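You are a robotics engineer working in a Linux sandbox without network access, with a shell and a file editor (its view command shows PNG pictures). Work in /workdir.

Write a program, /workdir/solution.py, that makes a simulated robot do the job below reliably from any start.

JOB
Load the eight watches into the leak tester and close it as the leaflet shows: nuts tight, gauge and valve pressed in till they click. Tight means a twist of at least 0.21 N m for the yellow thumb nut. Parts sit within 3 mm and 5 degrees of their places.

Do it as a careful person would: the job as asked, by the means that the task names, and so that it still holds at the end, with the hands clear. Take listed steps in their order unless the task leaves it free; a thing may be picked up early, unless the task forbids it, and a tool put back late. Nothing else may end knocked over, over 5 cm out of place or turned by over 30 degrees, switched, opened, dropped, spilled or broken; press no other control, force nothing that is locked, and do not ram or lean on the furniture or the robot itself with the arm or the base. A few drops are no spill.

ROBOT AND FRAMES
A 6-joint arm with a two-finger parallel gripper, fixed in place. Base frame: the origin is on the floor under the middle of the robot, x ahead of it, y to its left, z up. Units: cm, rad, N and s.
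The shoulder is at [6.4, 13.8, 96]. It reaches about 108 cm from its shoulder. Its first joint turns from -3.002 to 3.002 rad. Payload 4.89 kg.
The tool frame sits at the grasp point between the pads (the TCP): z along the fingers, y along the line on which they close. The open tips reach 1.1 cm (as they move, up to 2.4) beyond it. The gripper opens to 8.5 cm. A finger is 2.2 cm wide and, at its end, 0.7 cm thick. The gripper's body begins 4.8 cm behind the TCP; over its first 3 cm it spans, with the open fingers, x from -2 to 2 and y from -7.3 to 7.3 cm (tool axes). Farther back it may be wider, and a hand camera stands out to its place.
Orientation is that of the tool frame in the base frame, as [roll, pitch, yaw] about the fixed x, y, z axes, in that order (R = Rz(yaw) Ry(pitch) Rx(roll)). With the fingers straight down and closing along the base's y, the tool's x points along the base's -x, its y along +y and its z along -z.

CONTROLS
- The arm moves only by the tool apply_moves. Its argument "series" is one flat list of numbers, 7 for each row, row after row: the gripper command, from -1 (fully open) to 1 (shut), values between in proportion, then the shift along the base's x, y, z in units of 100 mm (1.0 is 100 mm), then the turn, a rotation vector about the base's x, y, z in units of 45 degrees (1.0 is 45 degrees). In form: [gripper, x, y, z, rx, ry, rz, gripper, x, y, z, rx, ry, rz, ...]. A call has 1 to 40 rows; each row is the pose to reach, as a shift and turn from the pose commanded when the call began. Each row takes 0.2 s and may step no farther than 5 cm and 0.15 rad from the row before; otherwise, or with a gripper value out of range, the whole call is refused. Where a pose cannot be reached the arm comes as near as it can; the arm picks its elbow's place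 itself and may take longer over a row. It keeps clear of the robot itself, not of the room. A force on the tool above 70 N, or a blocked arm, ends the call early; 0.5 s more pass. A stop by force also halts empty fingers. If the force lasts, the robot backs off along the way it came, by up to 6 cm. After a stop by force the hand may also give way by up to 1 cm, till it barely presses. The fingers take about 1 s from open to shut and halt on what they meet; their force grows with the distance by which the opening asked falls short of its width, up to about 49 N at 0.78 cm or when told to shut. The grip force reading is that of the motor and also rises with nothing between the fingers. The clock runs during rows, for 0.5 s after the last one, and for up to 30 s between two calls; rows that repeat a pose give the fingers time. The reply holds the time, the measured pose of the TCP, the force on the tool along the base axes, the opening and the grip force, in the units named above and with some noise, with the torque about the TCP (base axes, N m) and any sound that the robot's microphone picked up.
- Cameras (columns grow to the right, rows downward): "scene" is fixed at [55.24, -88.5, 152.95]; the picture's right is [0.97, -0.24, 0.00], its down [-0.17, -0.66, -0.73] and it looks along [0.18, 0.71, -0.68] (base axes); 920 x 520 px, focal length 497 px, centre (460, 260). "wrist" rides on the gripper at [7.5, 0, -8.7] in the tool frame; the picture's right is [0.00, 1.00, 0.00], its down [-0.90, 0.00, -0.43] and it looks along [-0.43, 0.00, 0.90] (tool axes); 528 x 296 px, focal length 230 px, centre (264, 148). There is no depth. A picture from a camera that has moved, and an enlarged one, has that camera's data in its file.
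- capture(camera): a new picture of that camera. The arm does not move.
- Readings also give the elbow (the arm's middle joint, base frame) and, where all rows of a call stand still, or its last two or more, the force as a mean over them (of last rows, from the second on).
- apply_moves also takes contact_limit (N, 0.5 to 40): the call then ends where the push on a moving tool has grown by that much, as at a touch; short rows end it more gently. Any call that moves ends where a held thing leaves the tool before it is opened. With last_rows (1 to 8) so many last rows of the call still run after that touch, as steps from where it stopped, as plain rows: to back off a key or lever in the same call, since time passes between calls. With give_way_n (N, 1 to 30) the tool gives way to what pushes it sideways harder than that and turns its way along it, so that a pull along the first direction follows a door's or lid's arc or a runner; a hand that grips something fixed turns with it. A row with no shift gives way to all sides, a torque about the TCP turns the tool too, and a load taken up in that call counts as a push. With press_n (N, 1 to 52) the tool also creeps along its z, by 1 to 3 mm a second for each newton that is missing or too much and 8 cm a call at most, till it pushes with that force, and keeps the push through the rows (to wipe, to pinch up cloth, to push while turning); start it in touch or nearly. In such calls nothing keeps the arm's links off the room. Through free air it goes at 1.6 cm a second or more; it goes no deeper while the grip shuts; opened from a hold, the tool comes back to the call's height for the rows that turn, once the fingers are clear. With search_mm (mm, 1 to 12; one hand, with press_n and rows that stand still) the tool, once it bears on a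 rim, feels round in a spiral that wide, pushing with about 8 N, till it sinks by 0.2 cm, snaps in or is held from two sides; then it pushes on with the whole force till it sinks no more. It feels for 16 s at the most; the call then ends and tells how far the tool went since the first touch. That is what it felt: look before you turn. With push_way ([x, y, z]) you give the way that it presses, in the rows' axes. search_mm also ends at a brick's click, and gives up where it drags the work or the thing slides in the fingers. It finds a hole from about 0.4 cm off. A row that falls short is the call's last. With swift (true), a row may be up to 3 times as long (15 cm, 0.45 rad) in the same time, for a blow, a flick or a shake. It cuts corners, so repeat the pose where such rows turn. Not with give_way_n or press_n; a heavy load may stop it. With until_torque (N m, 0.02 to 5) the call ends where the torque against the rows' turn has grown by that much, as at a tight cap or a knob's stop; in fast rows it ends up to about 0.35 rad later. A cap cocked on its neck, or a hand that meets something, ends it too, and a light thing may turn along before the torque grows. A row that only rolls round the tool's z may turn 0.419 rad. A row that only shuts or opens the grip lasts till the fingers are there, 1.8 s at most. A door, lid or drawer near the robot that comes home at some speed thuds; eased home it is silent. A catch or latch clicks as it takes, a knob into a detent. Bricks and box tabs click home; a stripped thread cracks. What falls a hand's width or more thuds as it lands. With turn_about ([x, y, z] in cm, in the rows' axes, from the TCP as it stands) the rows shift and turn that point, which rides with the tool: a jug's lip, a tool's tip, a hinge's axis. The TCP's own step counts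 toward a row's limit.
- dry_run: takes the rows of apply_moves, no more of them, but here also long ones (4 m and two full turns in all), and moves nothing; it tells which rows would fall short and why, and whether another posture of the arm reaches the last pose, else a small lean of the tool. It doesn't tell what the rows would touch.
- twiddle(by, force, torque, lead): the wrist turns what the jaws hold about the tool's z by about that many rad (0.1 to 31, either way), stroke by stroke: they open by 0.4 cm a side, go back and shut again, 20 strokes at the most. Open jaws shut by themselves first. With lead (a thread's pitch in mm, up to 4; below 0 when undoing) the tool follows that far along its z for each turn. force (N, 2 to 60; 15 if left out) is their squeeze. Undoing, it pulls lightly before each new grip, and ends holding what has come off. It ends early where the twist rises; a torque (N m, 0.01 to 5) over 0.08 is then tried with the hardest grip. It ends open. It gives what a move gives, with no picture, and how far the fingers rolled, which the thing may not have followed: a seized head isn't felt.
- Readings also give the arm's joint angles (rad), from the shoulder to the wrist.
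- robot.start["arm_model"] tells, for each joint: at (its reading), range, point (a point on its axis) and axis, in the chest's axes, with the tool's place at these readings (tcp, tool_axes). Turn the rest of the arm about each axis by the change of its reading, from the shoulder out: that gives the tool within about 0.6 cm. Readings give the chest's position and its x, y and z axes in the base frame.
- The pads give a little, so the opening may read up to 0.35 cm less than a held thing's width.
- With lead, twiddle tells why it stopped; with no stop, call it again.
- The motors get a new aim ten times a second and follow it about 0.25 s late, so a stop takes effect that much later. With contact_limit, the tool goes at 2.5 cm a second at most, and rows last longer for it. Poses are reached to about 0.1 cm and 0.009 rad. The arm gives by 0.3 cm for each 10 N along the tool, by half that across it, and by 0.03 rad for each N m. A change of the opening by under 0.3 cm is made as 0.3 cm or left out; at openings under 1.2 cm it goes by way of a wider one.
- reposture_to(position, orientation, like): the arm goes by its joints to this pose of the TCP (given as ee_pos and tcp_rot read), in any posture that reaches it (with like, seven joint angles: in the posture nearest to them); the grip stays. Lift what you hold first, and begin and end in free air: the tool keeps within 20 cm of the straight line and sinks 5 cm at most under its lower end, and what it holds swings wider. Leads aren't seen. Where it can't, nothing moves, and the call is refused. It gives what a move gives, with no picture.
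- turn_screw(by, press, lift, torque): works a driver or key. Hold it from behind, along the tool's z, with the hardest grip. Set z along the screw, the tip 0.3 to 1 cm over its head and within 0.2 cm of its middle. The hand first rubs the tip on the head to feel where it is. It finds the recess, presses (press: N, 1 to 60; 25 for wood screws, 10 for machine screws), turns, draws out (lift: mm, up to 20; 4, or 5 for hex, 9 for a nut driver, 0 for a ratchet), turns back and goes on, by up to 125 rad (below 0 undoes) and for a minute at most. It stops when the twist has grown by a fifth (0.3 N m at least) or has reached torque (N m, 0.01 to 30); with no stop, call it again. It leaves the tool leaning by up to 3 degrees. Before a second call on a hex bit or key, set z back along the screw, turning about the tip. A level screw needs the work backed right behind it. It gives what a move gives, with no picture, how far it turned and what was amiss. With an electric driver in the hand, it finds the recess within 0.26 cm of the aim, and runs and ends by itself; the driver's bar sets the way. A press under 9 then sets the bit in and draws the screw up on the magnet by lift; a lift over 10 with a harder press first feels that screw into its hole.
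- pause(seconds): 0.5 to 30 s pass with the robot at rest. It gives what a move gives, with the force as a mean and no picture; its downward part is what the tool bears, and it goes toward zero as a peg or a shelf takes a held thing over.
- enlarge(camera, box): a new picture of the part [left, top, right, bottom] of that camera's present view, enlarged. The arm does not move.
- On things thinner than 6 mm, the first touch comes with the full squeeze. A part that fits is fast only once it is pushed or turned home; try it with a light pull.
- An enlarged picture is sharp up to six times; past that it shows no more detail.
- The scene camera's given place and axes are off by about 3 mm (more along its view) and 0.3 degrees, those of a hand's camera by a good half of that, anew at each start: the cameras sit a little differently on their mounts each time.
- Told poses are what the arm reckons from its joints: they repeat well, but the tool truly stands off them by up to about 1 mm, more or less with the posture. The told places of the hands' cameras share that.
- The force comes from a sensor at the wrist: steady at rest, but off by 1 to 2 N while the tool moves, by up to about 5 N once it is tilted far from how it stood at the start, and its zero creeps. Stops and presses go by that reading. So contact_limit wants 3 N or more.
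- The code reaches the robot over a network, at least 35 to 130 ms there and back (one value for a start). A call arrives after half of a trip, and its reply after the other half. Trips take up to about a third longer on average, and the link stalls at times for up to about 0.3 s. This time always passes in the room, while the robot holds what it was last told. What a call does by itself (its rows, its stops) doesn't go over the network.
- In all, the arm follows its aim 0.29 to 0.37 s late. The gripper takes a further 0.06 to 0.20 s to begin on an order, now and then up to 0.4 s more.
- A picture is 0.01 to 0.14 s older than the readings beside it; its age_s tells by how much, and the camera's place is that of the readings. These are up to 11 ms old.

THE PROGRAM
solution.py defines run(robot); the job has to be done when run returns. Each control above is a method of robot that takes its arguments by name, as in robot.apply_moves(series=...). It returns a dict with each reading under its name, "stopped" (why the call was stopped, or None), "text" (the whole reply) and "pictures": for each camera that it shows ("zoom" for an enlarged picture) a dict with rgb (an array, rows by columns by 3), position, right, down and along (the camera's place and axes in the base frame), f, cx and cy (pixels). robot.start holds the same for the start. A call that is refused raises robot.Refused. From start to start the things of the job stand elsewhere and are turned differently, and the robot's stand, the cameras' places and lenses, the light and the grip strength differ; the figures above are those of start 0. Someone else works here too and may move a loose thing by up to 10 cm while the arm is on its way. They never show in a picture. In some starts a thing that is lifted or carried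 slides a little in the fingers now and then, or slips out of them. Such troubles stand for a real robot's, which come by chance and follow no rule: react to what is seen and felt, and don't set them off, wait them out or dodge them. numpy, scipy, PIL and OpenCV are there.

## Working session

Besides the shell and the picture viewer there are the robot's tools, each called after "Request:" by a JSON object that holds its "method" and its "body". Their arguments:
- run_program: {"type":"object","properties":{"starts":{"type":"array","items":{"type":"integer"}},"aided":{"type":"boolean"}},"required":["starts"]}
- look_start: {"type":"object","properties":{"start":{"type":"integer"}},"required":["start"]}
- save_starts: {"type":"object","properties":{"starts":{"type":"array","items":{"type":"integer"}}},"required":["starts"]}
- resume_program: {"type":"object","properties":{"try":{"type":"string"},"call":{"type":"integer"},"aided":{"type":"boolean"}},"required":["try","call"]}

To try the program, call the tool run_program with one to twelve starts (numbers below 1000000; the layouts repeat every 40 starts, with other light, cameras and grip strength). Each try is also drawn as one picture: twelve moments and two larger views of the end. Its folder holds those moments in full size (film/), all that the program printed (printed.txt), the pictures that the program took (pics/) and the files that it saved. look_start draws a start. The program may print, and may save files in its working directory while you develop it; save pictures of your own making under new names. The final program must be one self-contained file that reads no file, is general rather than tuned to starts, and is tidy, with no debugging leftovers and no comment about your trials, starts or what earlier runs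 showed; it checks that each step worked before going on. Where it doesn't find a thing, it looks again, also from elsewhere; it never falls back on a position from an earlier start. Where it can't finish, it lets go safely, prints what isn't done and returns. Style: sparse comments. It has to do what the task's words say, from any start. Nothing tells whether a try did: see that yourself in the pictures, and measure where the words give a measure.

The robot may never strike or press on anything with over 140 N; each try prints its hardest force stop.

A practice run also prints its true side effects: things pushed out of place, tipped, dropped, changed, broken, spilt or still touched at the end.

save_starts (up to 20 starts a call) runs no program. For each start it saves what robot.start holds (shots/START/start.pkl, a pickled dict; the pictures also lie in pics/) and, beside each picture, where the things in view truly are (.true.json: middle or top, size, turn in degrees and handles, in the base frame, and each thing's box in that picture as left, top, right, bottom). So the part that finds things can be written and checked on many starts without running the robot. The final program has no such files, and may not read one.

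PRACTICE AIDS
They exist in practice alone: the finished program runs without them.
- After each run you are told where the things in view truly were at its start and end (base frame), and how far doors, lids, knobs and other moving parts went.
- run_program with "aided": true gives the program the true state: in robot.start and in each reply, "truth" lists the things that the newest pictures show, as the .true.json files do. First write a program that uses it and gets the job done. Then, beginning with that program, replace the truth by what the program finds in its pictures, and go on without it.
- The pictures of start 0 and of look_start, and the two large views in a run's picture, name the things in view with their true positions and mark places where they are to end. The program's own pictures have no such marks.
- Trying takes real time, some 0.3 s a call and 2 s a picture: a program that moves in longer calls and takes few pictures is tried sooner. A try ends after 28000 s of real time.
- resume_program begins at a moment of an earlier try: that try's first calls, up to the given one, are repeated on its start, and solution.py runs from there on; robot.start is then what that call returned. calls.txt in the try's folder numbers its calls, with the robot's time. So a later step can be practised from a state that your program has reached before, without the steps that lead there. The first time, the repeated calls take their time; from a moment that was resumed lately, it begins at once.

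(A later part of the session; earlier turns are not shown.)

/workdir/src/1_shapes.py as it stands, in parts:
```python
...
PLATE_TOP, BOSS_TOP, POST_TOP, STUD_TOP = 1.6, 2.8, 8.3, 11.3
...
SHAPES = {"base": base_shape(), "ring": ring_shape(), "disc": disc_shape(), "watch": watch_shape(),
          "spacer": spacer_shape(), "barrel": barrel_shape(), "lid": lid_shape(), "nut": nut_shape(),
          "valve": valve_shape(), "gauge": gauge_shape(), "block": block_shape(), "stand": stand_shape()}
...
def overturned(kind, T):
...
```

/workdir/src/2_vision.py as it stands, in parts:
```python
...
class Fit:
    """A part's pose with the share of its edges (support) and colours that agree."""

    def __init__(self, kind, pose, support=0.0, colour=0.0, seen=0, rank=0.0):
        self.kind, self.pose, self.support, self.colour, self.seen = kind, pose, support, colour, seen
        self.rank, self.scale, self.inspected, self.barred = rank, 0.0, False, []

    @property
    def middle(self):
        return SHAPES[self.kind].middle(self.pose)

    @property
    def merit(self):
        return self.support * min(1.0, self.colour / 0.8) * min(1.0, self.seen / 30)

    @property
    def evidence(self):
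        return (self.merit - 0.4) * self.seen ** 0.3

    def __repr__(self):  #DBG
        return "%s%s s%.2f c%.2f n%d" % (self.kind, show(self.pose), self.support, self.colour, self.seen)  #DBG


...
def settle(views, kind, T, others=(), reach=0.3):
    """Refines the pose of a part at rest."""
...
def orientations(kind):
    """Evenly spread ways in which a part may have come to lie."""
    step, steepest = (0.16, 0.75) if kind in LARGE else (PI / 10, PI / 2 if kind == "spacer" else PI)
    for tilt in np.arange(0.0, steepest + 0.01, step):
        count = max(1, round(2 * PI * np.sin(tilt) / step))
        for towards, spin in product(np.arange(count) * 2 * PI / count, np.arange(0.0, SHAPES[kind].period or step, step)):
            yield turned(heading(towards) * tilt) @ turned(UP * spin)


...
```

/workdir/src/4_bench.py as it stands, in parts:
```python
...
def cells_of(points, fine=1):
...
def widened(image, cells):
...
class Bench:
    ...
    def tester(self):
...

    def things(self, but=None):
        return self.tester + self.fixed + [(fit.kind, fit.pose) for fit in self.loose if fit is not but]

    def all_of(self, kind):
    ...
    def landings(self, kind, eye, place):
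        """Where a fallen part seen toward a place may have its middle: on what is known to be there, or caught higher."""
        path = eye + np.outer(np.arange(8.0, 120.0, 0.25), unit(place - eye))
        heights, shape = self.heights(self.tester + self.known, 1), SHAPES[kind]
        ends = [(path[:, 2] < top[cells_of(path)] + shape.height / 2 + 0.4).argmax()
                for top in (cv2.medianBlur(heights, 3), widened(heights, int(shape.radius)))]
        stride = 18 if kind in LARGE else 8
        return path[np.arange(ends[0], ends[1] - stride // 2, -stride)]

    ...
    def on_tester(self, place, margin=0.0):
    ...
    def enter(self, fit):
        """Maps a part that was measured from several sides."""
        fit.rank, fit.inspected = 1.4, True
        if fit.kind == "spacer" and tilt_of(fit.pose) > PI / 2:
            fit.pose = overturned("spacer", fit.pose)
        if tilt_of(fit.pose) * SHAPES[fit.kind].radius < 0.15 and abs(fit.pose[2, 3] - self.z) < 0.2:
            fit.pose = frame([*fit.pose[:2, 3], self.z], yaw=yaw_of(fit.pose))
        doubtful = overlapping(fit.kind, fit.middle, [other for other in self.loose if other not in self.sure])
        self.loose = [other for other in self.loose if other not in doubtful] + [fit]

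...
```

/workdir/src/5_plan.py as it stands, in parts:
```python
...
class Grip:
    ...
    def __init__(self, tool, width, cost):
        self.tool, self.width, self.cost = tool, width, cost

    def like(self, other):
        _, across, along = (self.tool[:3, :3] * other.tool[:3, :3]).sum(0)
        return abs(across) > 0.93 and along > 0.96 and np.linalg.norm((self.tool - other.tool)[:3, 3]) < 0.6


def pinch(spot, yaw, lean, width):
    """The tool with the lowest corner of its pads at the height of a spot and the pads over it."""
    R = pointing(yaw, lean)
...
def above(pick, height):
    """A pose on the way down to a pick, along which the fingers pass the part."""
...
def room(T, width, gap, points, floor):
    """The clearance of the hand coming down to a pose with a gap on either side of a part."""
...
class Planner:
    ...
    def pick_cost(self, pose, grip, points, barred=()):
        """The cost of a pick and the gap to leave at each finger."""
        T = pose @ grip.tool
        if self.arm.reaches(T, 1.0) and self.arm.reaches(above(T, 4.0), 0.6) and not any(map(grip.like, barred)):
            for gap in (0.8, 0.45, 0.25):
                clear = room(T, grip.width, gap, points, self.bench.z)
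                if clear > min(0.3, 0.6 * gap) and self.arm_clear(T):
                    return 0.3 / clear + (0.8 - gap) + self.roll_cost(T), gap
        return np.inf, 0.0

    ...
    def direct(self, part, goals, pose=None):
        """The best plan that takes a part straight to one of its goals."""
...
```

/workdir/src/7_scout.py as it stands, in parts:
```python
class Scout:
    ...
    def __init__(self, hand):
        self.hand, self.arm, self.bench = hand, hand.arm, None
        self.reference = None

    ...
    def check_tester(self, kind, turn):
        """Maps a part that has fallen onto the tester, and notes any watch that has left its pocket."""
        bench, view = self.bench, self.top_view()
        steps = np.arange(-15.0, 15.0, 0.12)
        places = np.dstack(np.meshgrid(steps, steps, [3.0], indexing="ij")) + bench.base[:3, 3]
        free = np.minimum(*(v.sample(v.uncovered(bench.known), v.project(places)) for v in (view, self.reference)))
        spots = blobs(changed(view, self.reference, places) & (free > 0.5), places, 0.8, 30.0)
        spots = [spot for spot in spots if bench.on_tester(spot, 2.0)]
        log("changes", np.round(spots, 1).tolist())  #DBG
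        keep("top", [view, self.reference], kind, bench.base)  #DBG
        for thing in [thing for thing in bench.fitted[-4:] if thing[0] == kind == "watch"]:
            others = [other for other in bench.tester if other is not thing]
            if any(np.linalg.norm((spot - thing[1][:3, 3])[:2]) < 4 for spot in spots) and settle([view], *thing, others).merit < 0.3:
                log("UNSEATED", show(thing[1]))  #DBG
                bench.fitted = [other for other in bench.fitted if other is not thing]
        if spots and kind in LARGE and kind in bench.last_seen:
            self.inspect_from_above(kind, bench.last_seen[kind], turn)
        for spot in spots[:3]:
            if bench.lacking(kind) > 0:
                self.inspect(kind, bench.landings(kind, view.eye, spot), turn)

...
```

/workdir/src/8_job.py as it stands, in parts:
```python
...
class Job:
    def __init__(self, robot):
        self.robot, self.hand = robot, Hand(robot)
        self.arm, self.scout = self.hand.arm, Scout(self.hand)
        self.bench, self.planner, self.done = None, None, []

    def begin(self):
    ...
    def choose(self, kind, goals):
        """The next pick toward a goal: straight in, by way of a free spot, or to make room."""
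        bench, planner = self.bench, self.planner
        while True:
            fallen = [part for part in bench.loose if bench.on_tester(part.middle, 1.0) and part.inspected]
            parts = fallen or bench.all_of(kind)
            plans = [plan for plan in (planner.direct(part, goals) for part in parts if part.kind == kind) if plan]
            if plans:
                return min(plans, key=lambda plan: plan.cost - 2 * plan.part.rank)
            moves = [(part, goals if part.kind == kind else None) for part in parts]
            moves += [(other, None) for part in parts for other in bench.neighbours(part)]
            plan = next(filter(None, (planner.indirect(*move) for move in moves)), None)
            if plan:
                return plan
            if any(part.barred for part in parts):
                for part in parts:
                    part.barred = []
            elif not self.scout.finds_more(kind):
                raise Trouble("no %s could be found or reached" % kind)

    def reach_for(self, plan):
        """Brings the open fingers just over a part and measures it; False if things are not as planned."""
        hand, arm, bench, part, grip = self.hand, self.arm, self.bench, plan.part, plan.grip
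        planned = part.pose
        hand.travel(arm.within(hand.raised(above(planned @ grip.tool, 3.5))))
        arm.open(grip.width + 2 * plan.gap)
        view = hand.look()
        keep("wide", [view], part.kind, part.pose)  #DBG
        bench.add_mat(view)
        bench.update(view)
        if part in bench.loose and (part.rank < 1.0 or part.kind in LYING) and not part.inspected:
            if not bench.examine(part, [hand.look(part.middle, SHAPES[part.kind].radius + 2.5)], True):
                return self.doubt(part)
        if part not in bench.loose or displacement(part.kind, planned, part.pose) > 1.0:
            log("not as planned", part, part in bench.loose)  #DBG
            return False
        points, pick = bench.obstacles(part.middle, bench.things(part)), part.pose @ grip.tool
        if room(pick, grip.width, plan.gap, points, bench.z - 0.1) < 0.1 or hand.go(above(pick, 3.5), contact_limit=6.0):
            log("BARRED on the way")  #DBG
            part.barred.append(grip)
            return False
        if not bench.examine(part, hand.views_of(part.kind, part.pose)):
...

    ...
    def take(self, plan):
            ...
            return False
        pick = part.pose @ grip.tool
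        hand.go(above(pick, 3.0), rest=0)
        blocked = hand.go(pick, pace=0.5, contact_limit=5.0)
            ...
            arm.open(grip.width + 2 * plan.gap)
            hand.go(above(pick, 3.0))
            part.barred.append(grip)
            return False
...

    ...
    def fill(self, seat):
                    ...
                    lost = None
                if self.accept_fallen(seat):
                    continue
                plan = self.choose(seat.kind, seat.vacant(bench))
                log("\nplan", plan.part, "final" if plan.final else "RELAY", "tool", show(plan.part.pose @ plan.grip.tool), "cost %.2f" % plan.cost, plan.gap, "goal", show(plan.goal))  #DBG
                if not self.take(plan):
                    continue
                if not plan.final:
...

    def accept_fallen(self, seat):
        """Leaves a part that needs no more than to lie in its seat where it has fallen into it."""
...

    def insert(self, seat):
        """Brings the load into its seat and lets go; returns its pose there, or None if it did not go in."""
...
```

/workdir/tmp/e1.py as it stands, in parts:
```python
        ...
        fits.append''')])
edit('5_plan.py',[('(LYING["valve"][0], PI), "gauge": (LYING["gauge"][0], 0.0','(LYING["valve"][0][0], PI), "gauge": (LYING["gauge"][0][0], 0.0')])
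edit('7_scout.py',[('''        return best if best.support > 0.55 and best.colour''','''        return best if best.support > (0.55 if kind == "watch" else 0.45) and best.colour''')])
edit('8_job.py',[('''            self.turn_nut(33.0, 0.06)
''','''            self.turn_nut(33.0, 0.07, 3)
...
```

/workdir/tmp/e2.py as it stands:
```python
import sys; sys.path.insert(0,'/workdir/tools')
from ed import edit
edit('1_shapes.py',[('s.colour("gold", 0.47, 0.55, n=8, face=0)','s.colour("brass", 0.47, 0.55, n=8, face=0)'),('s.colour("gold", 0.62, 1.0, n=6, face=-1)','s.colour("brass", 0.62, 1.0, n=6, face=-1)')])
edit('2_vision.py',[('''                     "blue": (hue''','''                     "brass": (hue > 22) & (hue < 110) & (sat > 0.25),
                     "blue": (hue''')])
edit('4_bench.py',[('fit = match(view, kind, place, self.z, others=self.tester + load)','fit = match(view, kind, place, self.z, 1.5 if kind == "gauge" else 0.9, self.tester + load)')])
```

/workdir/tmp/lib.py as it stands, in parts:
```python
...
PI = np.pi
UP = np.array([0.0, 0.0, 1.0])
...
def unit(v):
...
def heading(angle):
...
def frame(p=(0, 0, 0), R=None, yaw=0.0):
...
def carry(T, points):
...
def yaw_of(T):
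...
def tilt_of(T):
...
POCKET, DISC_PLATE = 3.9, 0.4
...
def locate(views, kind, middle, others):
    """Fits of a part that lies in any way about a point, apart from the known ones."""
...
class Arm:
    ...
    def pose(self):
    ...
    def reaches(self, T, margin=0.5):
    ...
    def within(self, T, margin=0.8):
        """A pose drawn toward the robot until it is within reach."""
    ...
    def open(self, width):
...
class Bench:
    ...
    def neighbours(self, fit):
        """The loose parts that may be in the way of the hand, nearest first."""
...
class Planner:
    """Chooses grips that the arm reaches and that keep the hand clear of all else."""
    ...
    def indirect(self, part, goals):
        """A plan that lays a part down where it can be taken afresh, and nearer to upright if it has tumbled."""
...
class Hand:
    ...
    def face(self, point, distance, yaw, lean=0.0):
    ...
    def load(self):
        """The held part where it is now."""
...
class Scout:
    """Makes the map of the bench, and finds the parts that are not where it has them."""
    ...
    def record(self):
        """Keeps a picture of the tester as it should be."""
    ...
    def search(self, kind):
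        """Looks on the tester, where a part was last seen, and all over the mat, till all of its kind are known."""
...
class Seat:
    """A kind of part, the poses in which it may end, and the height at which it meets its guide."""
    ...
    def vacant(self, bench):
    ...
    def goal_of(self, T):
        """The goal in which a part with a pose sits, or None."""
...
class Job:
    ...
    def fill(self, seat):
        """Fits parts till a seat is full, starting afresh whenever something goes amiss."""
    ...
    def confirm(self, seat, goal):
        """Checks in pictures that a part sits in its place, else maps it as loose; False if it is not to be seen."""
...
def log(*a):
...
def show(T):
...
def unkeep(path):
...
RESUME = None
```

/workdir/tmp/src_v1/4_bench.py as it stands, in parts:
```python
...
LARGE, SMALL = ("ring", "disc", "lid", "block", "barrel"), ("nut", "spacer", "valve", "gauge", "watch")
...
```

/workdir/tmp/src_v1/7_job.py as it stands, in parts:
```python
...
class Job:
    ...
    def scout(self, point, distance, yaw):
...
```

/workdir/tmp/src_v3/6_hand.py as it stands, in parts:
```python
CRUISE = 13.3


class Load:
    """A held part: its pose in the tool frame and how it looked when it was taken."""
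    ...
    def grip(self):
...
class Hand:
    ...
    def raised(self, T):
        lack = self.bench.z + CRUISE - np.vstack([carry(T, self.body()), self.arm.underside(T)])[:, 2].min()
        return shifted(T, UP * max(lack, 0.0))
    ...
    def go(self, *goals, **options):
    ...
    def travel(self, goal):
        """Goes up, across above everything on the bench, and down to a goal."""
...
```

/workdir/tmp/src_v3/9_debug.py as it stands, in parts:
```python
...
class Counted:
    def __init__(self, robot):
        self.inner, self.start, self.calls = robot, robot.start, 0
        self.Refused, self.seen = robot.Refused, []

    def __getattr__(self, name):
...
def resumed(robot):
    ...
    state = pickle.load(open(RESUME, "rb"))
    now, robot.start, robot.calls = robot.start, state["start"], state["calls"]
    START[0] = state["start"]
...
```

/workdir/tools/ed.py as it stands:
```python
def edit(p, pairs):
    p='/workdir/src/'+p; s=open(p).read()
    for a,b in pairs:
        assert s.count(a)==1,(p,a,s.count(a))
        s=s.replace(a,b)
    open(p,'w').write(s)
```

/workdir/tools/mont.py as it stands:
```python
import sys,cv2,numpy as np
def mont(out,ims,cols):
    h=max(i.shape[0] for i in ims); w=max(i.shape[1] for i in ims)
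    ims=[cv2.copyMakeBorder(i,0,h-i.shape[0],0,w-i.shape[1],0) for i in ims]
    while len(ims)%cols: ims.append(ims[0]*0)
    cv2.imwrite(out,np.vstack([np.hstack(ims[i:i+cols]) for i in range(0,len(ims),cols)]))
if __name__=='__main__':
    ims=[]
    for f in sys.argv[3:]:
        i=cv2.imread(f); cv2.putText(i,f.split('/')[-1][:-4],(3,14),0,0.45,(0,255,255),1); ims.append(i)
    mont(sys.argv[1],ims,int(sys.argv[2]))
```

View /workdir/tmp/a.png

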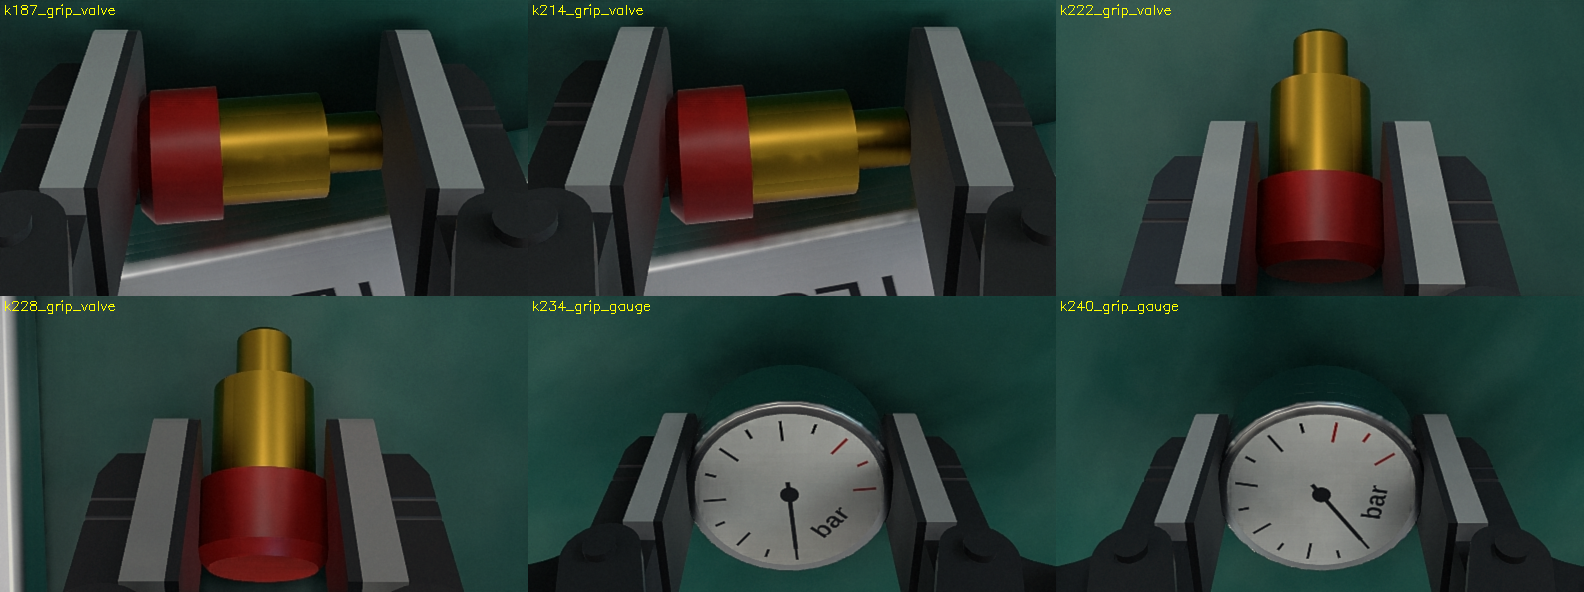

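```bash
cd /workdir && cat > tmp/e3.py <<'E'
import sys; sys.path.insert(0,'/workdir/tools')
from ed import edit
edit('2_vision.py',[('''    step, steepest = (0.16, 0.75) if kind in LARGE else (PI / 10, PI / 2 if kind == "spacer" else PI)
''','''    step = PI / 20 if kind in LARGE else PI / 10
    steepest = PI / 2 if kind in ("spacer", "barrel") else 0.75 if kind in LARGE else PI
''')])
edit('4_bench.py',[('''        ends = [(path[:, 2] < top[cells_of(path)] + shape.height / 2 + 0.4).argmax()
                for top in (cv2.medianBlur(heights, 3), widened(heights, int(shape.radius)))]
''','''        tops = cv2.medianBlur(heights, 3), widened(heights, int(shape.radius)) + 4.0 * (kind == "barrel")
        ends = [(path[:, 2] < top[cells_of(path)] + shape.height / 2 + 0.4).argmax() for top in tops]
'''),('''        if fit.kind == "spacer" and tilt_of(fit.pose) > PI / 2:
            fit.pose = overturned("spacer", fit.pose)
''','''        if fit.kind in ("spacer", "barrel") and fit.pose[:3, 2] @ (UP - unit(fit.middle) * [0.2, 0.2, 0]) < 0:
            fit.pose = overturned(fit.kind, fit.pose)
'''),('''    def things(self, but=None):''','''    @property
    def fallen(self):
        return [fit for fit in self.loose if fit.inspected and self.on_tester(fit.middle, 1.0)]

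    @property
    def ceiling(self):
        """A height at which the hand passes over everything."""
        tops = [carry(fit.pose, SHAPES[fit.kind].cloud)[:, 2].max() for fit in self.loose if fit.inspected]
        return max(tops + [self.z + STUD_TOP]) + 2.0

    def things(self, but=None):''')])
edit('5_plan.py',[('''        self.tool, self.width, self.cost = tool, width, cost

''','''        self.tool, self.width, self.cost = tool, width, cost

    def before(self, part, distance):
        """A tool pose on the way in to a part; a barrel on its side is entered through its open end."""
        pick = part.pose @ self.tool
        endwise = part.kind == "barrel" and tilt_of(part.pose) > 0.7
        return pick @ frame(-UP * 1.4 * distance) if endwise else above(pick, distance)

''')])
edit('6_hand.py',[('''CRUISE = 13.3


''',''),('self.bench.z + CRUISE - np','self.bench.ceiling - np')])
edit('7_scout.py',[('''        """Maps a part that has fallen onto the tester, and notes any watch that has left its pocket."""''','''        """Maps a part that has fallen onto the tester."""'''),
('''        for thing in [thing for thing in bench.fitted[-4:] if thing[0] == kind == "watch"]:
            others = [other for other in bench.tester if other is not thing]
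            if any(np.linalg.norm((spot - thing[1][:3, 3])[:2]) < 4 for spot in spots) and settle([view], *thing, others).merit < 0.3:
                log("UNSEATED", show(thing[1]))  #DBG
                bench.fitted = [other for other in bench.fitted if other is not thing]
''','''        self.upset |= any(bench.on_tester(spot, -4.0) for spot in spots)
'''),('self.reference = None','self.reference, self.upset = None, False')])
edit('8_job.py',[('''        self.bench, self.planner, self.done = None, None, []
''','''        self.bench, self.planner, self.pockets, self.done = None, None, None, []
'''),('''        """The next pick toward a goal: straight in, by way of a free spot, or to make room."""''','''        """The next pick toward a goal: to clear the tester, straight in, by way of a free spot, or to make room."""'''),
('''            fallen = [part for part in bench.loose if bench.on_tester(part.middle, 1.0) and part.inspected]
            parts = fallen or bench.all_of(kind)
            plans = [plan for plan in (planner.direct(part, goals) for part in parts if part.kind == kind) if plan]
''','''            parts = bench.fallen or bench.all_of(kind)
            plans = [plan for plan in (planner.direct(part, goals) for part in parts if not bench.fallen) if plan]
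'''),('''        hand.travel(arm.within(hand.raised(above(planned @ grip.tool, 3.5))))''','''        hand.travel(arm.within(hand.raised(grip.before(part, 3.5))))'''),
('hand.go(above(pick, 3.5), contact_limit=6.0)','hand.go(grip.before(part, 3.5), contact_limit=6.0)'),
('hand.go(above(pick, 3.0), rest=0)','hand.go(grip.before(part, 3.0), rest=0)'),
('''            hand.go(above(pick, 3.0))
''','''            hand.go(grip.before(part, 3.0))
'''),
('''                if self.accept_fallen(seat):
                    continue
''','''                if self.accept_fallen(seat):
                    continue
                if self.scout.upset and not bench.fallen:
                    self.restore_watches()
                    continue
'''),
('''    def accept_fallen(self, seat):''','''    def restore_watches(self):
        """Looks at each uncovered watch, and puts back any that has been knocked out of its pocket."""
        bench, self.scout.upset = self.bench, False
        kinds = [kind for kind, _ in bench.fitted]
        if self.pockets and "lid" not in kinds and kinds.count("disc") == len([step for step in self.done if "watches" in step]):
            pass

    def accept_fallen(self, seat):''')])
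E
echo
```

```text
(no output)
```

```bash
cd /workdir && python3 - <<'E'
s=open('tmp/e3.py').read()
a=s.index("edit('8_job.py'")
s=s[:a].replace("self.upset |= any(bench.on_tester(spot, -4.0) for spot in spots)","self.upset |= bool(spots)")
s+='''edit('8_job.py',[("""        self.bench, self.planner, self.done = None, None, []
""","""        self.bench, self.planner, self.pockets, self.done = None, None, None, []
"""),("""            fallen = [part for part in bench.loose if bench.on_tester(part.middle, 1.0) and part.inspected]
            parts = fallen or bench.all_of(kind)
            plans = [plan for plan in (planner.direct(part, goals) for part in parts if part.kind == kind) if plan]
            if plans:
                return min(plans, key=lambda plan: plan.cost - 2 * plan.part.rank)
            moves = [(part, goals if part.kind == kind else None) for part in parts]
            moves += [(other, None) for part in parts for other in bench.neighbours(part)]
            plan = next(filter(None, (planner.indirect(*move) for move in moves)), None)
""","""            parts = bench.fallen or bench.all_of(kind)
            straight = filter(None, (planner.direct(part, goals) for part in parts if part.kind == kind))
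            straight = sorted(straight, key=lambda plan: plan.cost - 2 * plan.part.rank)
            aside = (planner.indirect(part, goals if part.kind == kind else None) for part in parts)
            making_room = (planner.indirect(other, None) for part in parts for other in bench.neighbours(part))
            hides_watches = bench.fallen and self.pockets and kind in LARGE
            plan = next(filter(None, chain(aside if hides_watches else [], straight, aside, making_room)), None)
"""),("hand.raised(above(planned @ grip.tool, 3.5))","hand.raised(grip.before(part, 3.5))"),
('hand.go(above(pick, 3.5), contact_limit=6.0)','hand.go(grip.before(part, 3.5), contact_limit=6.0)'),
('hand.go(above(pick, 3.0), rest=0)','hand.go(grip.before(part, 3.0), rest=0)'),
("""            hand.go(above(pick, 3.0))
""","""            hand.go(grip.before(part, 3.0))
"""),
("""                if self.accept_fallen(seat):
                    continue
""","""                if self.scout.upset and not bench.fallen:
                    self.restore_watches()
                if self.accept_fallen(seat) or not seat.vacant(bench):
                    continue
"""),
("""    def accept_fallen(self, seat):""","""    def restore_watches(self):
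        \\"\\"\\"Looks at each uncovered watch after a fall, and puts back any that was knocked out of its pocket.\\"\\"\\"
        bench, missing = self.bench, False
        for thing in [thing for thing in bench.fitted if thing[0] == "watch"] if self.pockets else []:
            if self.pockets.goal_of(thing[1]) is not None:
                self.hand.face(thing[1][:3, 3], 20, yaw_of(bench.base) - 1.5)
                bench.fitted = [other for other in bench.fitted if other is not thing]
                missing |= not self.confirm(self.pockets, thing[1])
        if missing:
            self.scout.search("watch")
        self.scout.upset = False
        if self.pockets and self.pockets.vacant(bench):
            self.fill(self.pockets)
        else:
            self.scout.record()

    def accept_fallen(self, seat):"""),
("""        self.scout.record()
        return True
""","""        if kind in ("disc", "lid"):
            self.pockets = None
        if not self.scout.upset:
            self.scout.record()
        return True
"""),
("""        self.fill(Seat("watch", [disc @ frame(heading(a) * POCKET + UP * DISC_PLATE, yaw=a) for a in np.arange(4) * PI / 2], 0.5))
""","""        goals = [disc @ frame(heading(a) * POCKET + UP * DISC_PLATE, yaw=a) for a in np.arange(4) * PI / 2]
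        self.pockets = Seat("watch", goals, 0.5)
        self.fill(self.pockets)
""")])
edit('9_debug.py',[("""    job.planner = Planner(job.arm, job.bench)
""","""    job.planner = Planner(job.arm, job.bench)
    kinds = [k for k, _ in job.bench.fitted]
    if "lid" not in kinds and "watch" in kinds[-6:] and kinds[-1] != "disc":
        disc = [T for kind, T in job.bench.fitted if kind == "disc"][-1]
        job.pockets = Seat("watch", [disc @ frame(heading(a) * POCKET + UP * DISC_PLATE, yaw=a) for a in np.arange(4) * PI / 2], 0.5)
""")])
'''
open('tmp/e3.py','w').write(s)
E
python3 tmp/e3.py && python3 build.py lib && grep -n "CRUISE" src/*.py; cat > tmp/t9.py <<'E'
import sys,glob,time; sys.path[:0]=['/workdir/tmp','/workdir/tools']
from lib import *
for d,truth in (('runs/021_start44',(92,27.9,81.5)),('runs/021_start47',(53,30.4,81.4))):
  for f in sorted(glob.glob(d+'/*inspect_barrel*')):
    views,kind,T,mids,others=unkeep(f)
    if np.linalg.norm((mids[0]-truth)[:2])<8:
        t=time.time(); fits=locate(views,kind,mids[0]+UP*3.5,others); best=max(fits,key=lambda x:x.evidence)
        print(f,np.round(mids[0],1),best,np.round(best.middle,1),round(time.time()-t,1))
E
python3 tmp/t9.py; grep -n "TESTDROP barrel" -B3 runs/021_start4[47]/log.txt | cut -c1-150; sed -n '393,404p' runs/021_start44/calls.txt | cut -c1-120;  sed -n '387,398p' runs/021_start47/calls.txt | cut -c1-120
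```

```text
runs/021_start44/k118_inspect_barrel.pkl [91.6 30.1 77.8] barrel[94.67 25.53 81.39 y48.4 t90.0] s0.67 c1.00 n620 [92.  27.9 81.4] 2.1
runs/021_start44/k134_inspect_barrel.pkl [94.6 30.  77.7] barrel[94.65 25.54 81.40 y48.4 t90.0] s0.73 c1.00 n578 [92.  27.9 81.4] 2.1
runs/021_start44/k138_inspect_barrel.pkl [93.2 32.7 77.7] barrel[94.65 25.52 81.37 y48.4 t90.0] s0.76 c1.00 n610 [92.  27.8 81.4] 2.1
runs/021_start44/k155_inspect_barrel.pkl [95.5 25.1 77.8] barrel[89.45 30.17 81.37 y48.4 t90.0] s0.71 c1.00 n588 [92.1 27.9 81.4] 2.2
runs/021_start44/k185_inspect_barrel.pkl [87.3 28.4 77.8] barrel[89.44 30.20 81.38 y48.2 t89.9] s0.72 c1.00 n515 [92.1 27.9 81.4] 2.1
runs/021_start44/k189_inspect_barrel.pkl [91.6 29.7 77.8] barrel[89.44 30.17 81.35 y48.3 t89.9] s0.72 c1.00 n532 [92.1 27.8 81.4] 2.1
runs/021_start44/k205_inspect_barrel.pkl [94.7 29.9 77.7] barrel[94.65 25.53 81.38 y48.4 t90.0] s0.76 c1.00 n577 [92.  27.8 81.4] 2.1
runs/021_start44/k209_inspect_barrel.pkl [93.3 32.4 77.6] barrel[94.66 25.53 81.37 y48.4 t90.0] s0.76 c1.00 n617 [92.  27.9 81.4] 2.1
runs/021_start44/k226_inspect_barrel.pkl [95.5 25.1 77.8] barrel[89.43 30.20 81.37 y48.4 t90.0] s0.75 c1.00 n589 [92.1 27.9 81.4] 2.1
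runs/021_start47/k122_inspect_barrel.pkl [57.5 30.7 77.8] barrel[50.72 27.68 81.37 y-40.0 t90.0] s0.75 c1.00 n555 [53.  30.4 81.4] 2.0
runs/021_start47/k129_inspect_barrel.pkl [55.6 28.3 77.7] barrel[50.75 27.67 81.36 y-40.0 t90.0] s0.73 c1.00 n505 [53.  30.4 81.4] 2.5
runs/021_start47/k149_inspect_barrel.pkl [54.7 29.7 77.8] barrel[55.25 33.02 81.36 y-39.9 t89.9] s0.70 c1.00 n676 [53.  30.3 81.4] 2.2
runs/021_start47/k156_inspect_barrel.pkl [54.8 32.5 77.8] barrel[50.74 27.65 81.37 y-40.1 t90.1] s0.80 c1.00 n570 [53.  30.3 81.4] 2.1
runs/021_start47/k170_inspect_barrel.pkl [54.3 26.8 77.6] barrel[50.76 27.63 81.34 y-40.0 t90.1] s0.71 c1.00 n454 [53.  30.3 81.3] 2.0
runs/021_start47/k195_inspect_barrel.pkl [57.6 30.6 77.7] barrel[50.74 27.69 81.37 y-40.0 t90.1] s0.72 c1.00 n551 [53.  30.4 81.4] 2.0
runs/021_start47/k202_inspect_barrel.pkl [55.6 28.3 77.7] barrel[50.73 27.67 81.34 y-40.0 t90.0] s0.69 c1.00 n509 [53.  30.4 81.3] 2.1
runs/021_start47/k222_inspect_barrel.pkl [54.7 29.8 77.8] barrel[55.27 33.02 81.34 y-39.9 t89.9] s0.68 c1.00 n678 [53.  30.3 81.3] 2.1
runs/021_start47/k229_inspect_barrel.pkl [54.8 32.5 77.9] barrel[50.73 27.68 81.37 y-40.0 t90.0] s0.75 c1.00 n585 [53.  30.4 81.4] 2.1
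runs/021_start47/k246_inspect_barrel.pkl [54.3 26.8 77.7] barrel[50.76 27.64 81.36 y-39.9 t90.0] s0.66 c1.00 n454 [53.  30.3 81.4] 2.1
runs/021_start44/log.txt-472-gripped barrel[78.61 19.54 73.96 y0.3 t0.0] s0.94 c1.00 n124 free [-0.00 0.00 0.01 y-0.0 t0.0] in tool [-0.03 0.04 -0.03 
runs/021_start44/log.txt-473-  move 15 {} [77.28 14.86 94.32] [77.25, 14.84, 94.3] [0.1, 1.0, -1.8] 0.67 None 
runs/021_start44/log.txt-474-  move 5 {} [77.28 14.86 94.32] [77.25, 14.84, 94.3] [0.1, 0.9, 0.2] 2.31 None 
runs/021_start44/log.txt:475:TESTDROP barrel
--
runs/021_start47/log.txt-465-gripped barrel[83.63 11.28 74.01 y4.5 t0.2] s0.90 c1.00 n134 free [-0.00 0.00 0.00 y-0.0 t0.0] in tool [-0.22 0.03 -0.01 
runs/021_start47/log.txt-466-  move 14 {} [79.81  6.71 94.4 ] [79.87, 6.69, 94.42] [0.1, 1.0, -2.7] 0.67 None 
runs/021_start47/log.txt-467-  move 5 {} [79.81  6.71 94.4 ] [79.87, 6.7, 94.42] [0.3, 1.2, -0.1] 2.33 None 
runs/021_start47/log.txt:468:TESTDROP barrel
393 770.4 s enlarge
394 774.7 s apply_moves
395 776.3 s apply_moves
396 776.3 s capture
397 779.9 s apply_moves
398 780.0 s enlarge
399 781.0 s apply_moves
400 783.1 s apply_moves
401 785.0 s apply_moves
402 785.1 s enlarge
403 789.1 s apply_moves
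404 791.1 s apply_moves
387 697.9 s enlarge
388 701.8 s apply_moves
389 703.2 s apply_moves
390 703.3 s capture
391 707.2 s apply_moves
392 707.2 s enlarge
393 708.1 s apply_moves
394 710.2 s apply_moves
395 712.1 s apply_moves
396 712.1 s enlarge
397 715.9 s apply_moves
398 718.0 s apply_moves
```

```bash
cd /workdir && cat > tmp/after_drop.py <<'E'
_resumed = resumed
_record = Scout.record


def resumed(robot):
    Scout.record = lambda self: None
    job = _resumed(robot)
    Scout.record = _record
    job.arm.aim, job.arm.grip = job.arm.pose, 0.47
    for p in job.bench.all_of("barrel"):
        job.bench.loose.remove(p)
        job.bench.last_seen["barrel"] = job.arm.pose[:3, 3] - [0, 7, 4]
    job.scout.record()
    job.scout.upset = True
    return job


_steps = Job.steps
Job.steps = lambda self: _steps(self)[:9]
E
python3 build.py fast tmp/after_drop.py runs/021_start44/c393.pkl
```

```text
(no output)
```

Request:
{"method": "resume_program", "body": {"try": "021_start44", "call": 404}}

```text
start 44: the program crashed; ended at 791 s after 0 calls; force stops 0; side effects: none; picture: runs/022_start44/film.png
truly, at the start (base frame, cm): red sealing ring middle [84.6, 39.5, 75.5], turned 24.0 degrees; clear pressure barrel middle [78.6, 19.5, 77.5], turned -1.0 degrees; blue pressure lid middle [82.8, -26.3, 75.7], turned -106.0 degrees; carousel disc middle [63.5, 40.4, 74.8], turned -92.0 degrees; orange spacer middle [61.8, 4.6, 74.6], turned -45.0 degrees; sealed grey watch middle [58.4, -39.4, 74.5], turned 113.0 degrees; sealed grey watch middle [70.8, -45.9, 74.5], turned 83.0 degrees; sealed grey watch middle [58.0, -29.9, 74.5], turned -96.0 degrees; sealed grey watch middle [67.5, -55.9, 74.5], turned 75.0 degrees; carousel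 disc middle [60.4, 17.9, 74.8], turned -132.0 degrees; orange spacer middle [55.2, 3.2, 74.6], turned -28.0 degrees; sealed grey watch middle [66.3, -19.0, 74.5], turned -104.0 degrees; sealed grey watch middle [87.1, -45.3, 74.5], turned -144.0 degrees; sealed grey watch middle [67.1, -30.2, 74.5], turned -86.0 degrees; sealed grey watch middle [67.4, -36.1, 74.5], turned -117.0 degrees; yellow thumb nut middle [57.4, -49.0, 74.9], turned -167.0 degrees
truly, at the end (base frame, cm): red sealing ring middle [76.1, -3.5, 75.8], turned -22.0 degrees; clear pressure barrel middle [90.8, 26.5, 81.5], turned -131.0 degrees; blue pressure lid middle [82.8, -26.3, 75.7], turned -106.0 degrees; carousel disc middle [76.0, -3.5, 77.6], turned -90.0 degrees; orange spacer middle [75.9, -3.5, 81.8], turned -59.0 degrees; sealed grey watch middle [72.1, -3.5, 80.5], turned -179.0 degrees; sealed grey watch middle [75.9, 0.4, 77.7], turned 90.0 degrees; carousel disc middle [76.0, -3.5, 80.4], turned -180.0 degrees; sealed grey watch middle [76.1, -7.2, 80.7], turned -80.0 degrees; sealed grey watch middle [75.9, 0.4, 80.5], turned 90.0 degrees; sealed grey watch middle [79.8, -3.5, 80.5], turned 0.0 degrees; yellow thumb nut middle [57.4, -49.0, 74.9], turned -167.0 degrees; yellow thumb nut middle [79.0, -43.6, 74.9], turned -49.0 degrees; yellow thumb nut middle [63.1, -49.2, 74.9], turned 124.0 degrees; pressure gauge middle [57.4, -20.2, 75.8], turned -54.0 degrees; red relief valve middle [65.6, -24.7, 74.9], turned -33.0 degrees
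Traceback (most recent call last):
  File "solution.py", line 2226, in run
    job = Job(robot)
  File "solution.py", line 1883, in __init__
    self.robot, self.hand = robot, Hand(robot)
                                   ~~~~^^^^^^^
  File "solution.py", line 1516, in __init__
    self.optics = View(robot.start["pictures"]["wrist"])
                       ~~~~~~~~~~~~~~~~~~~~~~~^^^^^^^^^
KeyError: 'wrist'
```

```bash
cd /workdir && python3 - <<'E'
import sys; sys.path.insert(0,'/workdir/tools')
from ed import edit
edit('9_debug.py',[('''        self.Refused, self.seen = robot.Refused, []
''','''        self.Refused, self.seen, self.now = robot.Refused, [], robot.start
        if RESUME:
            self.start = pickle.load(open(RESUME, "rb"))["start"]
'''),('now, robot.start, robot.calls = robot.start, state','now, robot.start, robot.calls = getattr(robot, "now", {}), state')])
E
python3 build.py fast tmp/after_drop.py runs/021_start44/c393.pkl
```

```text
(no output)
```

Request:
{"method": "resume_program", "body": {"try": "021_start44", "call": 404}}

```text
start 44: the program ran to its end; ended at 1120 s after 169 calls; force stops 0; side effects: none; picture: runs/023_start44/film.png
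truly, at the start (base frame, cm): red sealing ring middle [84.6, 39.5, 75.5], turned 24.0 degrees; clear pressure barrel middle [78.6, 19.5, 77.5], turned -1.0 degrees; blue pressure lid middle [82.8, -26.3, 75.7], turned -106.0 degrees; carousel disc middle [63.5, 40.4, 74.8], turned -92.0 degrees; orange spacer middle [61.8, 4.6, 74.6], turned -45.0 degrees; sealed grey watch middle [58.4, -39.4, 74.5], turned 113.0 degrees; sealed grey watch middle [70.8, -45.9, 74.5], turned 83.0 degrees; sealed grey watch middle [58.0, -29.9, 74.5], turned -96.0 degrees; sealed grey watch middle [67.5, -55.9, 74.5], turned 75.0 degrees; carousel disc middle [60.4, 17.9, 74.8], turned -132.0 degrees; orange spacer middle [55.2, 3.2, 74.6], turned -28.0 degrees; sealed grey watch middle [66.3, -19.0, 74.5], turned -104.0 degrees; sealed grey watch middle [87.1, -45.3, 74.5], turned -144.0 degrees; sealed grey watch middle [67.1, -30.2, 74.5], turned -86.0 degrees; sealed grey watch middle [67.4, -36.1, 74.5], turned -117.0 degrees; yellow thumb nut middle [57.4, -49.0, 74.9], turned -167.0 degrees
truly, at the end (base frame, cm): red sealing ring middle [76.1, -3.5, 75.8], turned -22.0 degrees; clear pressure barrel middle [76.0, -3.5, 79.6], turned 161.0 degrees; blue pressure lid middle [77.6, -3.5, 84.3], turned -90.0 degrees; carousel disc middle [76.0, -3.5, 77.6], turned -90.0 degrees; carousel disc middle [76.0, -3.5, 80.4], turned -179.0 degrees; yellow thumb nut middle [57.4, -49.0, 74.9], turned -167.0 degrees; yellow thumb nut middle [79.0, -43.6, 74.9], turned -49.0 degrees; yellow thumb nut middle [63.1, -49.2, 74.9], turned 124.0 degrees; pressure gauge middle [57.4, -20.2, 75.8], turned -54.0 degrees; red relief valve middle [65.6, -24.7, 74.9], turned -33.0 degrees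; fitting holder middle [57.5, -9.5, 74.9], turned -90.0 degrees; leaflet middle [108.1, 0.0, 87.3], turned -87.0 degrees
```

```bash
cd /workdir && grep -v "^  move" runs/023_start44/log.txt | cut -c1-190; ls runs/023_start44/*grip* ; python3 tools/kv.py tmp/a.png 3 -1 -e $(ls runs/023_start44/*placed_watch* | head -5) $(ls runs/023_start44/*grip_barrel* | head -1)
```

```text
===== barrel call 395 time 795.0 cpu 1
placed watch[79.90 -3.49 79.95 y0.2 t0.4] s0.97 c1.00 n100 [-0.02 0.05 -0.00 y0.3 t0.4]
placed watch[76.13 -7.19 80.04 y-80.0 t5.7] s0.93 c1.00 n100 [-0.25 0.11 0.09 y10.0 t5.7]
INSPECT [76.  -7.4 80.5] 1 watch[76.17 -7.18 80.17 y100.0 t5.9] s0.75 c1.00 n300 TRUTH []
placed watch[72.16 -3.53 79.98 y-179.1 t0.4] s0.96 c0.94 n100 [-0.04 -0.01 0.03 y0.9 t0.4]
placed watch[75.97 0.41 79.96 y90.2 t0.6] s0.96 c1.00 n100 [0.05 0.06 0.01 y0.2 t0.6]

plan watch[76.17 -7.18 80.17 y100.0 t5.9] s0.75 c1.00 n300 RELAY tool [75.85 -6.76 82.83 y96.6 t148.0] cost 2.16 0.8 goal [82.00 16.00 73.95 y99.7 t0.0]
close watch[76.16 -7.18 80.18 y100.4 t5.0] s0.98 c1.00 n81 was [76.17 -7.18 80.17 y100.0 t5.9]
closed 3.89 16.1
gripped watch[76.18 -7.24 80.13 y101.7 t4.5] s0.79 c0.36 n62 free [0.00 0.00 0.00 y-0.1 t0.1] in tool [0.06 -0.01 0.08 y-1.1 t1.0]
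in hand watch[81.99 16.06 87.28 y98.4 t0.6] s0.82 c0.64 n94 same 0.74 of 0.79 change [0.03 0.00 0.02 y-1.4 t0.4] 
lowered [-0.02 0.02 -0.01 y0.3 t0.1] [-1.0, -1.1, 0.1]

plan watch[82.00 16.00 73.95 y99.7 t0.0] s0.00 c0.00 n0 final tool [82.00 16.00 76.42 y-80.3 t180.0] cost 0.65 0.8 goal [76.02 -7.44 79.95 y-90.0 t0.0]
forget block[80.45 36.19 73.95 y-65.7 t0.1] s0.69 c1.00 n48
close watch[81.99 16.07 73.94 y98.1 t0.0] s0.95 c0.94 n100 was [82.00 16.08 73.94 y98.9 t0.0]
closed 3.89 21.0
gripped watch[81.97 16.11 73.96 y98.0 t0.1] s1.00 c1.00 n83 free [-0.00 -0.00 0.01 y0.1 t0.2] in tool [-0.04 -0.00 0.01 y0.0 t0.1]
crown 36.5 side -1
in hand watch[76.01 -7.46 82.15 y-89.8 t0.2] s0.93 c1.00 n83 same 0.94 of 1.00 change [0.01 0.00 0.01 y-0.1 t0.1] 
lowered [-0.03 -0.01 -0.03 y-0.2 t0.1] [0.0, -0.1, 2.1]
placed watch[76.09 -7.39 79.94 y-88.6 t0.2] s0.88 c0.83 n100 [-0.05 0.07 -0.01 y1.5 t0.2]
SEARCH barrel 1
changes []
INSPECT [77.3  7.8 78.4] 4 barrel[84.66 4.76 93.24 y-0.5 t71.0] s0.19 c1.00 n165 TRUTH []
INSPECT [92.4 30.  77.7] 2 barrel[90.20 31.05 81.36 y48.4 t90.0] s0.74 c1.00 n588 TRUTH []

plan barrel[95.44 26.41 81.36 y-131.6 t90.0] s0.74 c1.00 n588 RELAY tool [86.30 28.07 86.64 y-155.2 t102.0] cost 0.99 0.8 goal [86.00 20.00 73.95 y-131.6 t0.0]
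close barrel[95.42 26.39 81.43 y-131.6 t90.1] s0.74 c1.00 n199 was [95.44 26.41 81.36 y-131.6 t90.0]
closed 0.63 43.6
gripped barrel[95.35 26.45 81.40 y-130.7 t90.0] s0.70 c1.00 n128 free [0.00 -0.00 0.00 y0.0 t0.0] in tool [0.12 -0.09 0.06 y-0.3 t1.2]
in hand barrel[85.90 20.15 87.37 y-131.5 t0.5] s0.91 c1.00 n127 same 0.19 of 0.70 change [-0.08 -0.12 0.08 y0.0 t0.7] SLID
lowered [0.04 -0.06 -0.01 y0.1 t0.1] [1.5, 1.1, -0.8]

plan barrel[86.00 20.00 73.95 y-131.6 t0.0] s0.00 c0.00 n0 final tool [85.58 27.13 81.67 y-176.6 t180.0] cost 0.41 0.8 goal [76.04 -3.52 76.05 y-150.1 t0.0]
close barrel[85.92 19.96 73.97 y-131.3 t0.0] s0.89 c1.00 n212 was [85.91 19.99 73.94 y-131.6 t0.0]
closed 0.63 44.1
gripped barrel[85.87 19.98 73.97 y-131.8 t0.1] s0.94 c1.00 n125 free [-0.00 -0.00 0.00 y-0.0 t0.0] in tool [-0.03 0.04 0.01 y0.5 t0.0]
in hand barrel[76.07 -3.52 86.08 y-150.1 t0.2] s0.73 c1.00 n125 same 0.66 of 0.94 change [-0.00 -0.02 -0.03 y-0.0 t0.1] 
lowered [-0.03 0.04 0.05 y0.0 t0.1] [-0.1, -0.2, -1.5]
lowered [-0.05 0.03 0.02 y0.0 t0.1] [-0.5, 0.2, -1.0]
lowered [-0.02 -0.02 0.03 y0.0 t0.1] [-0.4, -0.1, -1.4]
placed barrel[75.99 -3.51 76.05 y-150.1 t0.1] s0.79 c1.00 n148 [0.03 -0.04 -0.00 y-0.0 t0.1]

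===== lid call 534 time 1086.1 cpu 42

plan lid[81.32 -25.95 73.94 y104.1 t0.0] s0.99 c1.00 n163 final tool [81.31 -25.95 77.80 y164.1 t180.0] cost 0.42 0.8 goal [76.04 -3.52 82.55 y119.9 t0.0]
close lid[81.33 -25.93 73.94 y104.0 t0.1] s0.88 c1.00 n318 was [81.32 -25.95 73.94 y104.1 t0.0]
closed 3.0 44.5
gripped lid[81.31 -25.97 73.95 y104.0 t0.0] s0.89 c1.00 n213 free [-0.00 -0.00 0.01 y0.0 t0.1] in tool [-0.02 0.01 0.01 y-0.2 t0.2]
in hand lid[76.05 -3.53 85.65 y119.9 t0.1] s0.84 c1.00 n213 same 0.82 of 0.89 change [0.01 -0.00 -0.01 y0.0 t0.1] 
lowered [0.01 -0.09 0.00 y-0.0 t0.1] [-0.2, -0.4, -1.4]
placed lid[76.09 -3.55 82.54 y119.8 t0.1] s0.86 c1.00 n252 [-0.05 -0.03 -0.01 y-0.1 t0.1]
runs/023_start44/k008_grip_watch.pkl
runs/023_start44/k012_grip_watch.pkl
runs/023_start44/k032_grip_barrel.pkl
runs/023_start44/k036_grip_barrel.pkl
runs/023_start44/k041_grip_lid.pkl
```

View /workdir/tmp/a.png

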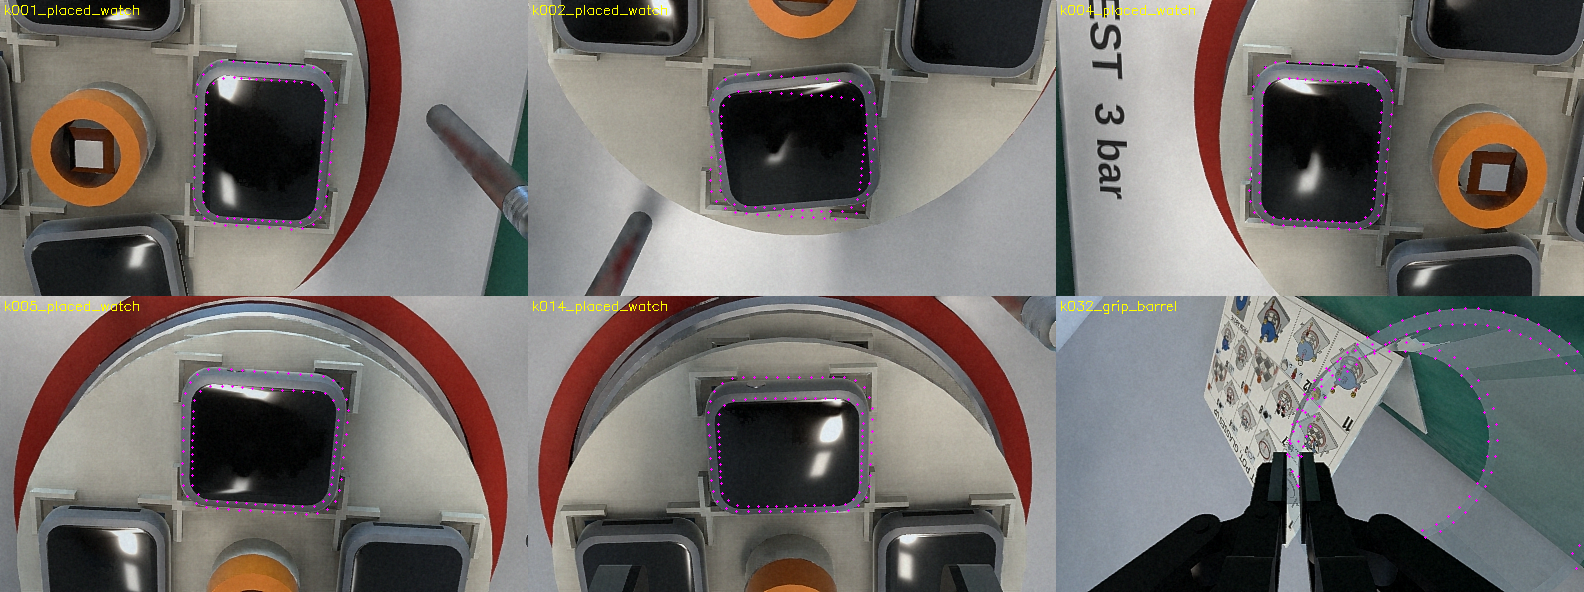

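```bash
cd /workdir && python3 - <<'E'
import sys; sys.path.insert(0,'/workdir/tools')
from ed import edit
edit('5_plan.py',[('''        if self.arm.reaches(T, 1.0) and self.arm.reaches(above(T, 4.0), 0.6) and not any(map(grip.like, barred)):
''','''        reached = tilt_of(T) > 2.0 and self.arm.reaches(T, 1.0) and self.arm.reaches(above(T, 4.0), 0.6)
        if reached and not any(map(grip.like, barred)):
''')])
E
python3 build.py fast tmp/after_drop.py runs/021_start47/c387.pkl
```

```text
(no output)
```

Request:
{"method": "resume_program", "body": {"try": "021_start47", "call": 398}}

```text
start 47: the program ran to its end; ended at 1066 s after 178 calls; force stops 0; side effects: none; picture: runs/024_start47/film.png
truly, at the start (base frame, cm): red sealing ring middle [84.9, 36.0, 75.5], turned -14.0 degrees; clear pressure barrel middle [83.7, 11.2, 77.5], turned 60.0 degrees; blue pressure lid middle [87.7, -37.4, 75.7], turned -86.0 degrees; carousel disc middle [61.0, 34.0, 74.8], turned -81.0 degrees; orange spacer middle [57.3, 1.8, 74.6], turned -100.0 degrees; sealed grey watch middle [62.3, -50.5, 74.5], turned 146.0 degrees; sealed grey watch middle [82.4, -52.1, 74.5], turned -139.0 degrees; sealed grey watch middle [56.6, -31.8, 74.5], turned 167.0 degrees; sealed grey watch middle [73.4, -45.2, 74.5], turned -171.0 degrees; carousel disc middle [62.9, 15.2, 74.8], turned -103.0 degrees; orange spacer middle [60.2, -3.9, 74.6], turned 104.0 degrees; sealed grey watch middle [61.8, -23.5, 74.5], turned -93.0 degrees; sealed grey watch middle [64.1, -38.6, 74.5], turned 133.0 degrees; sealed grey watch middle [73.1, -24.6, 74.5], turned -69.0 degrees; sealed grey watch middle [71.5, -39.0, 74.5], turned -76.0 degrees; yellow thumb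 nut middle [69.6, -60.6, 74.9], turned -170.0 degrees
truly, at the end (base frame, cm): red sealing ring middle [76.0, -8.4, 75.8], turned -44.0 degrees; clear pressure barrel middle [76.0, -8.5, 79.6], turned -16.0 degrees; blue pressure lid middle [77.6, -8.5, 84.3], turned -90.0 degrees; carousel disc middle [76.0, -8.5, 77.6], turned -90.0 degrees; carousel disc middle [76.0, -8.4, 80.4], turned -89.0 degrees; yellow thumb nut middle [69.6, -60.6, 74.9], turned -170.0 degrees; yellow thumb nut middle [54.6, -50.5, 74.9], turned -58.0 degrees; yellow thumb nut middle [67.1, -29.6, 74.9], turned -19.0 degrees; pressure gauge middle [62.9, -12.5, 75.8], turned -154.0 degrees; red relief valve middle [69.9, -22.8, 74.9], turned 150.0 degrees; fitting holder middle [57.5, -14.5, 74.9], turned -90.0 degrees; leaflet middle [108.5, -2.3, 87.3], turned -97.0 degrees
```

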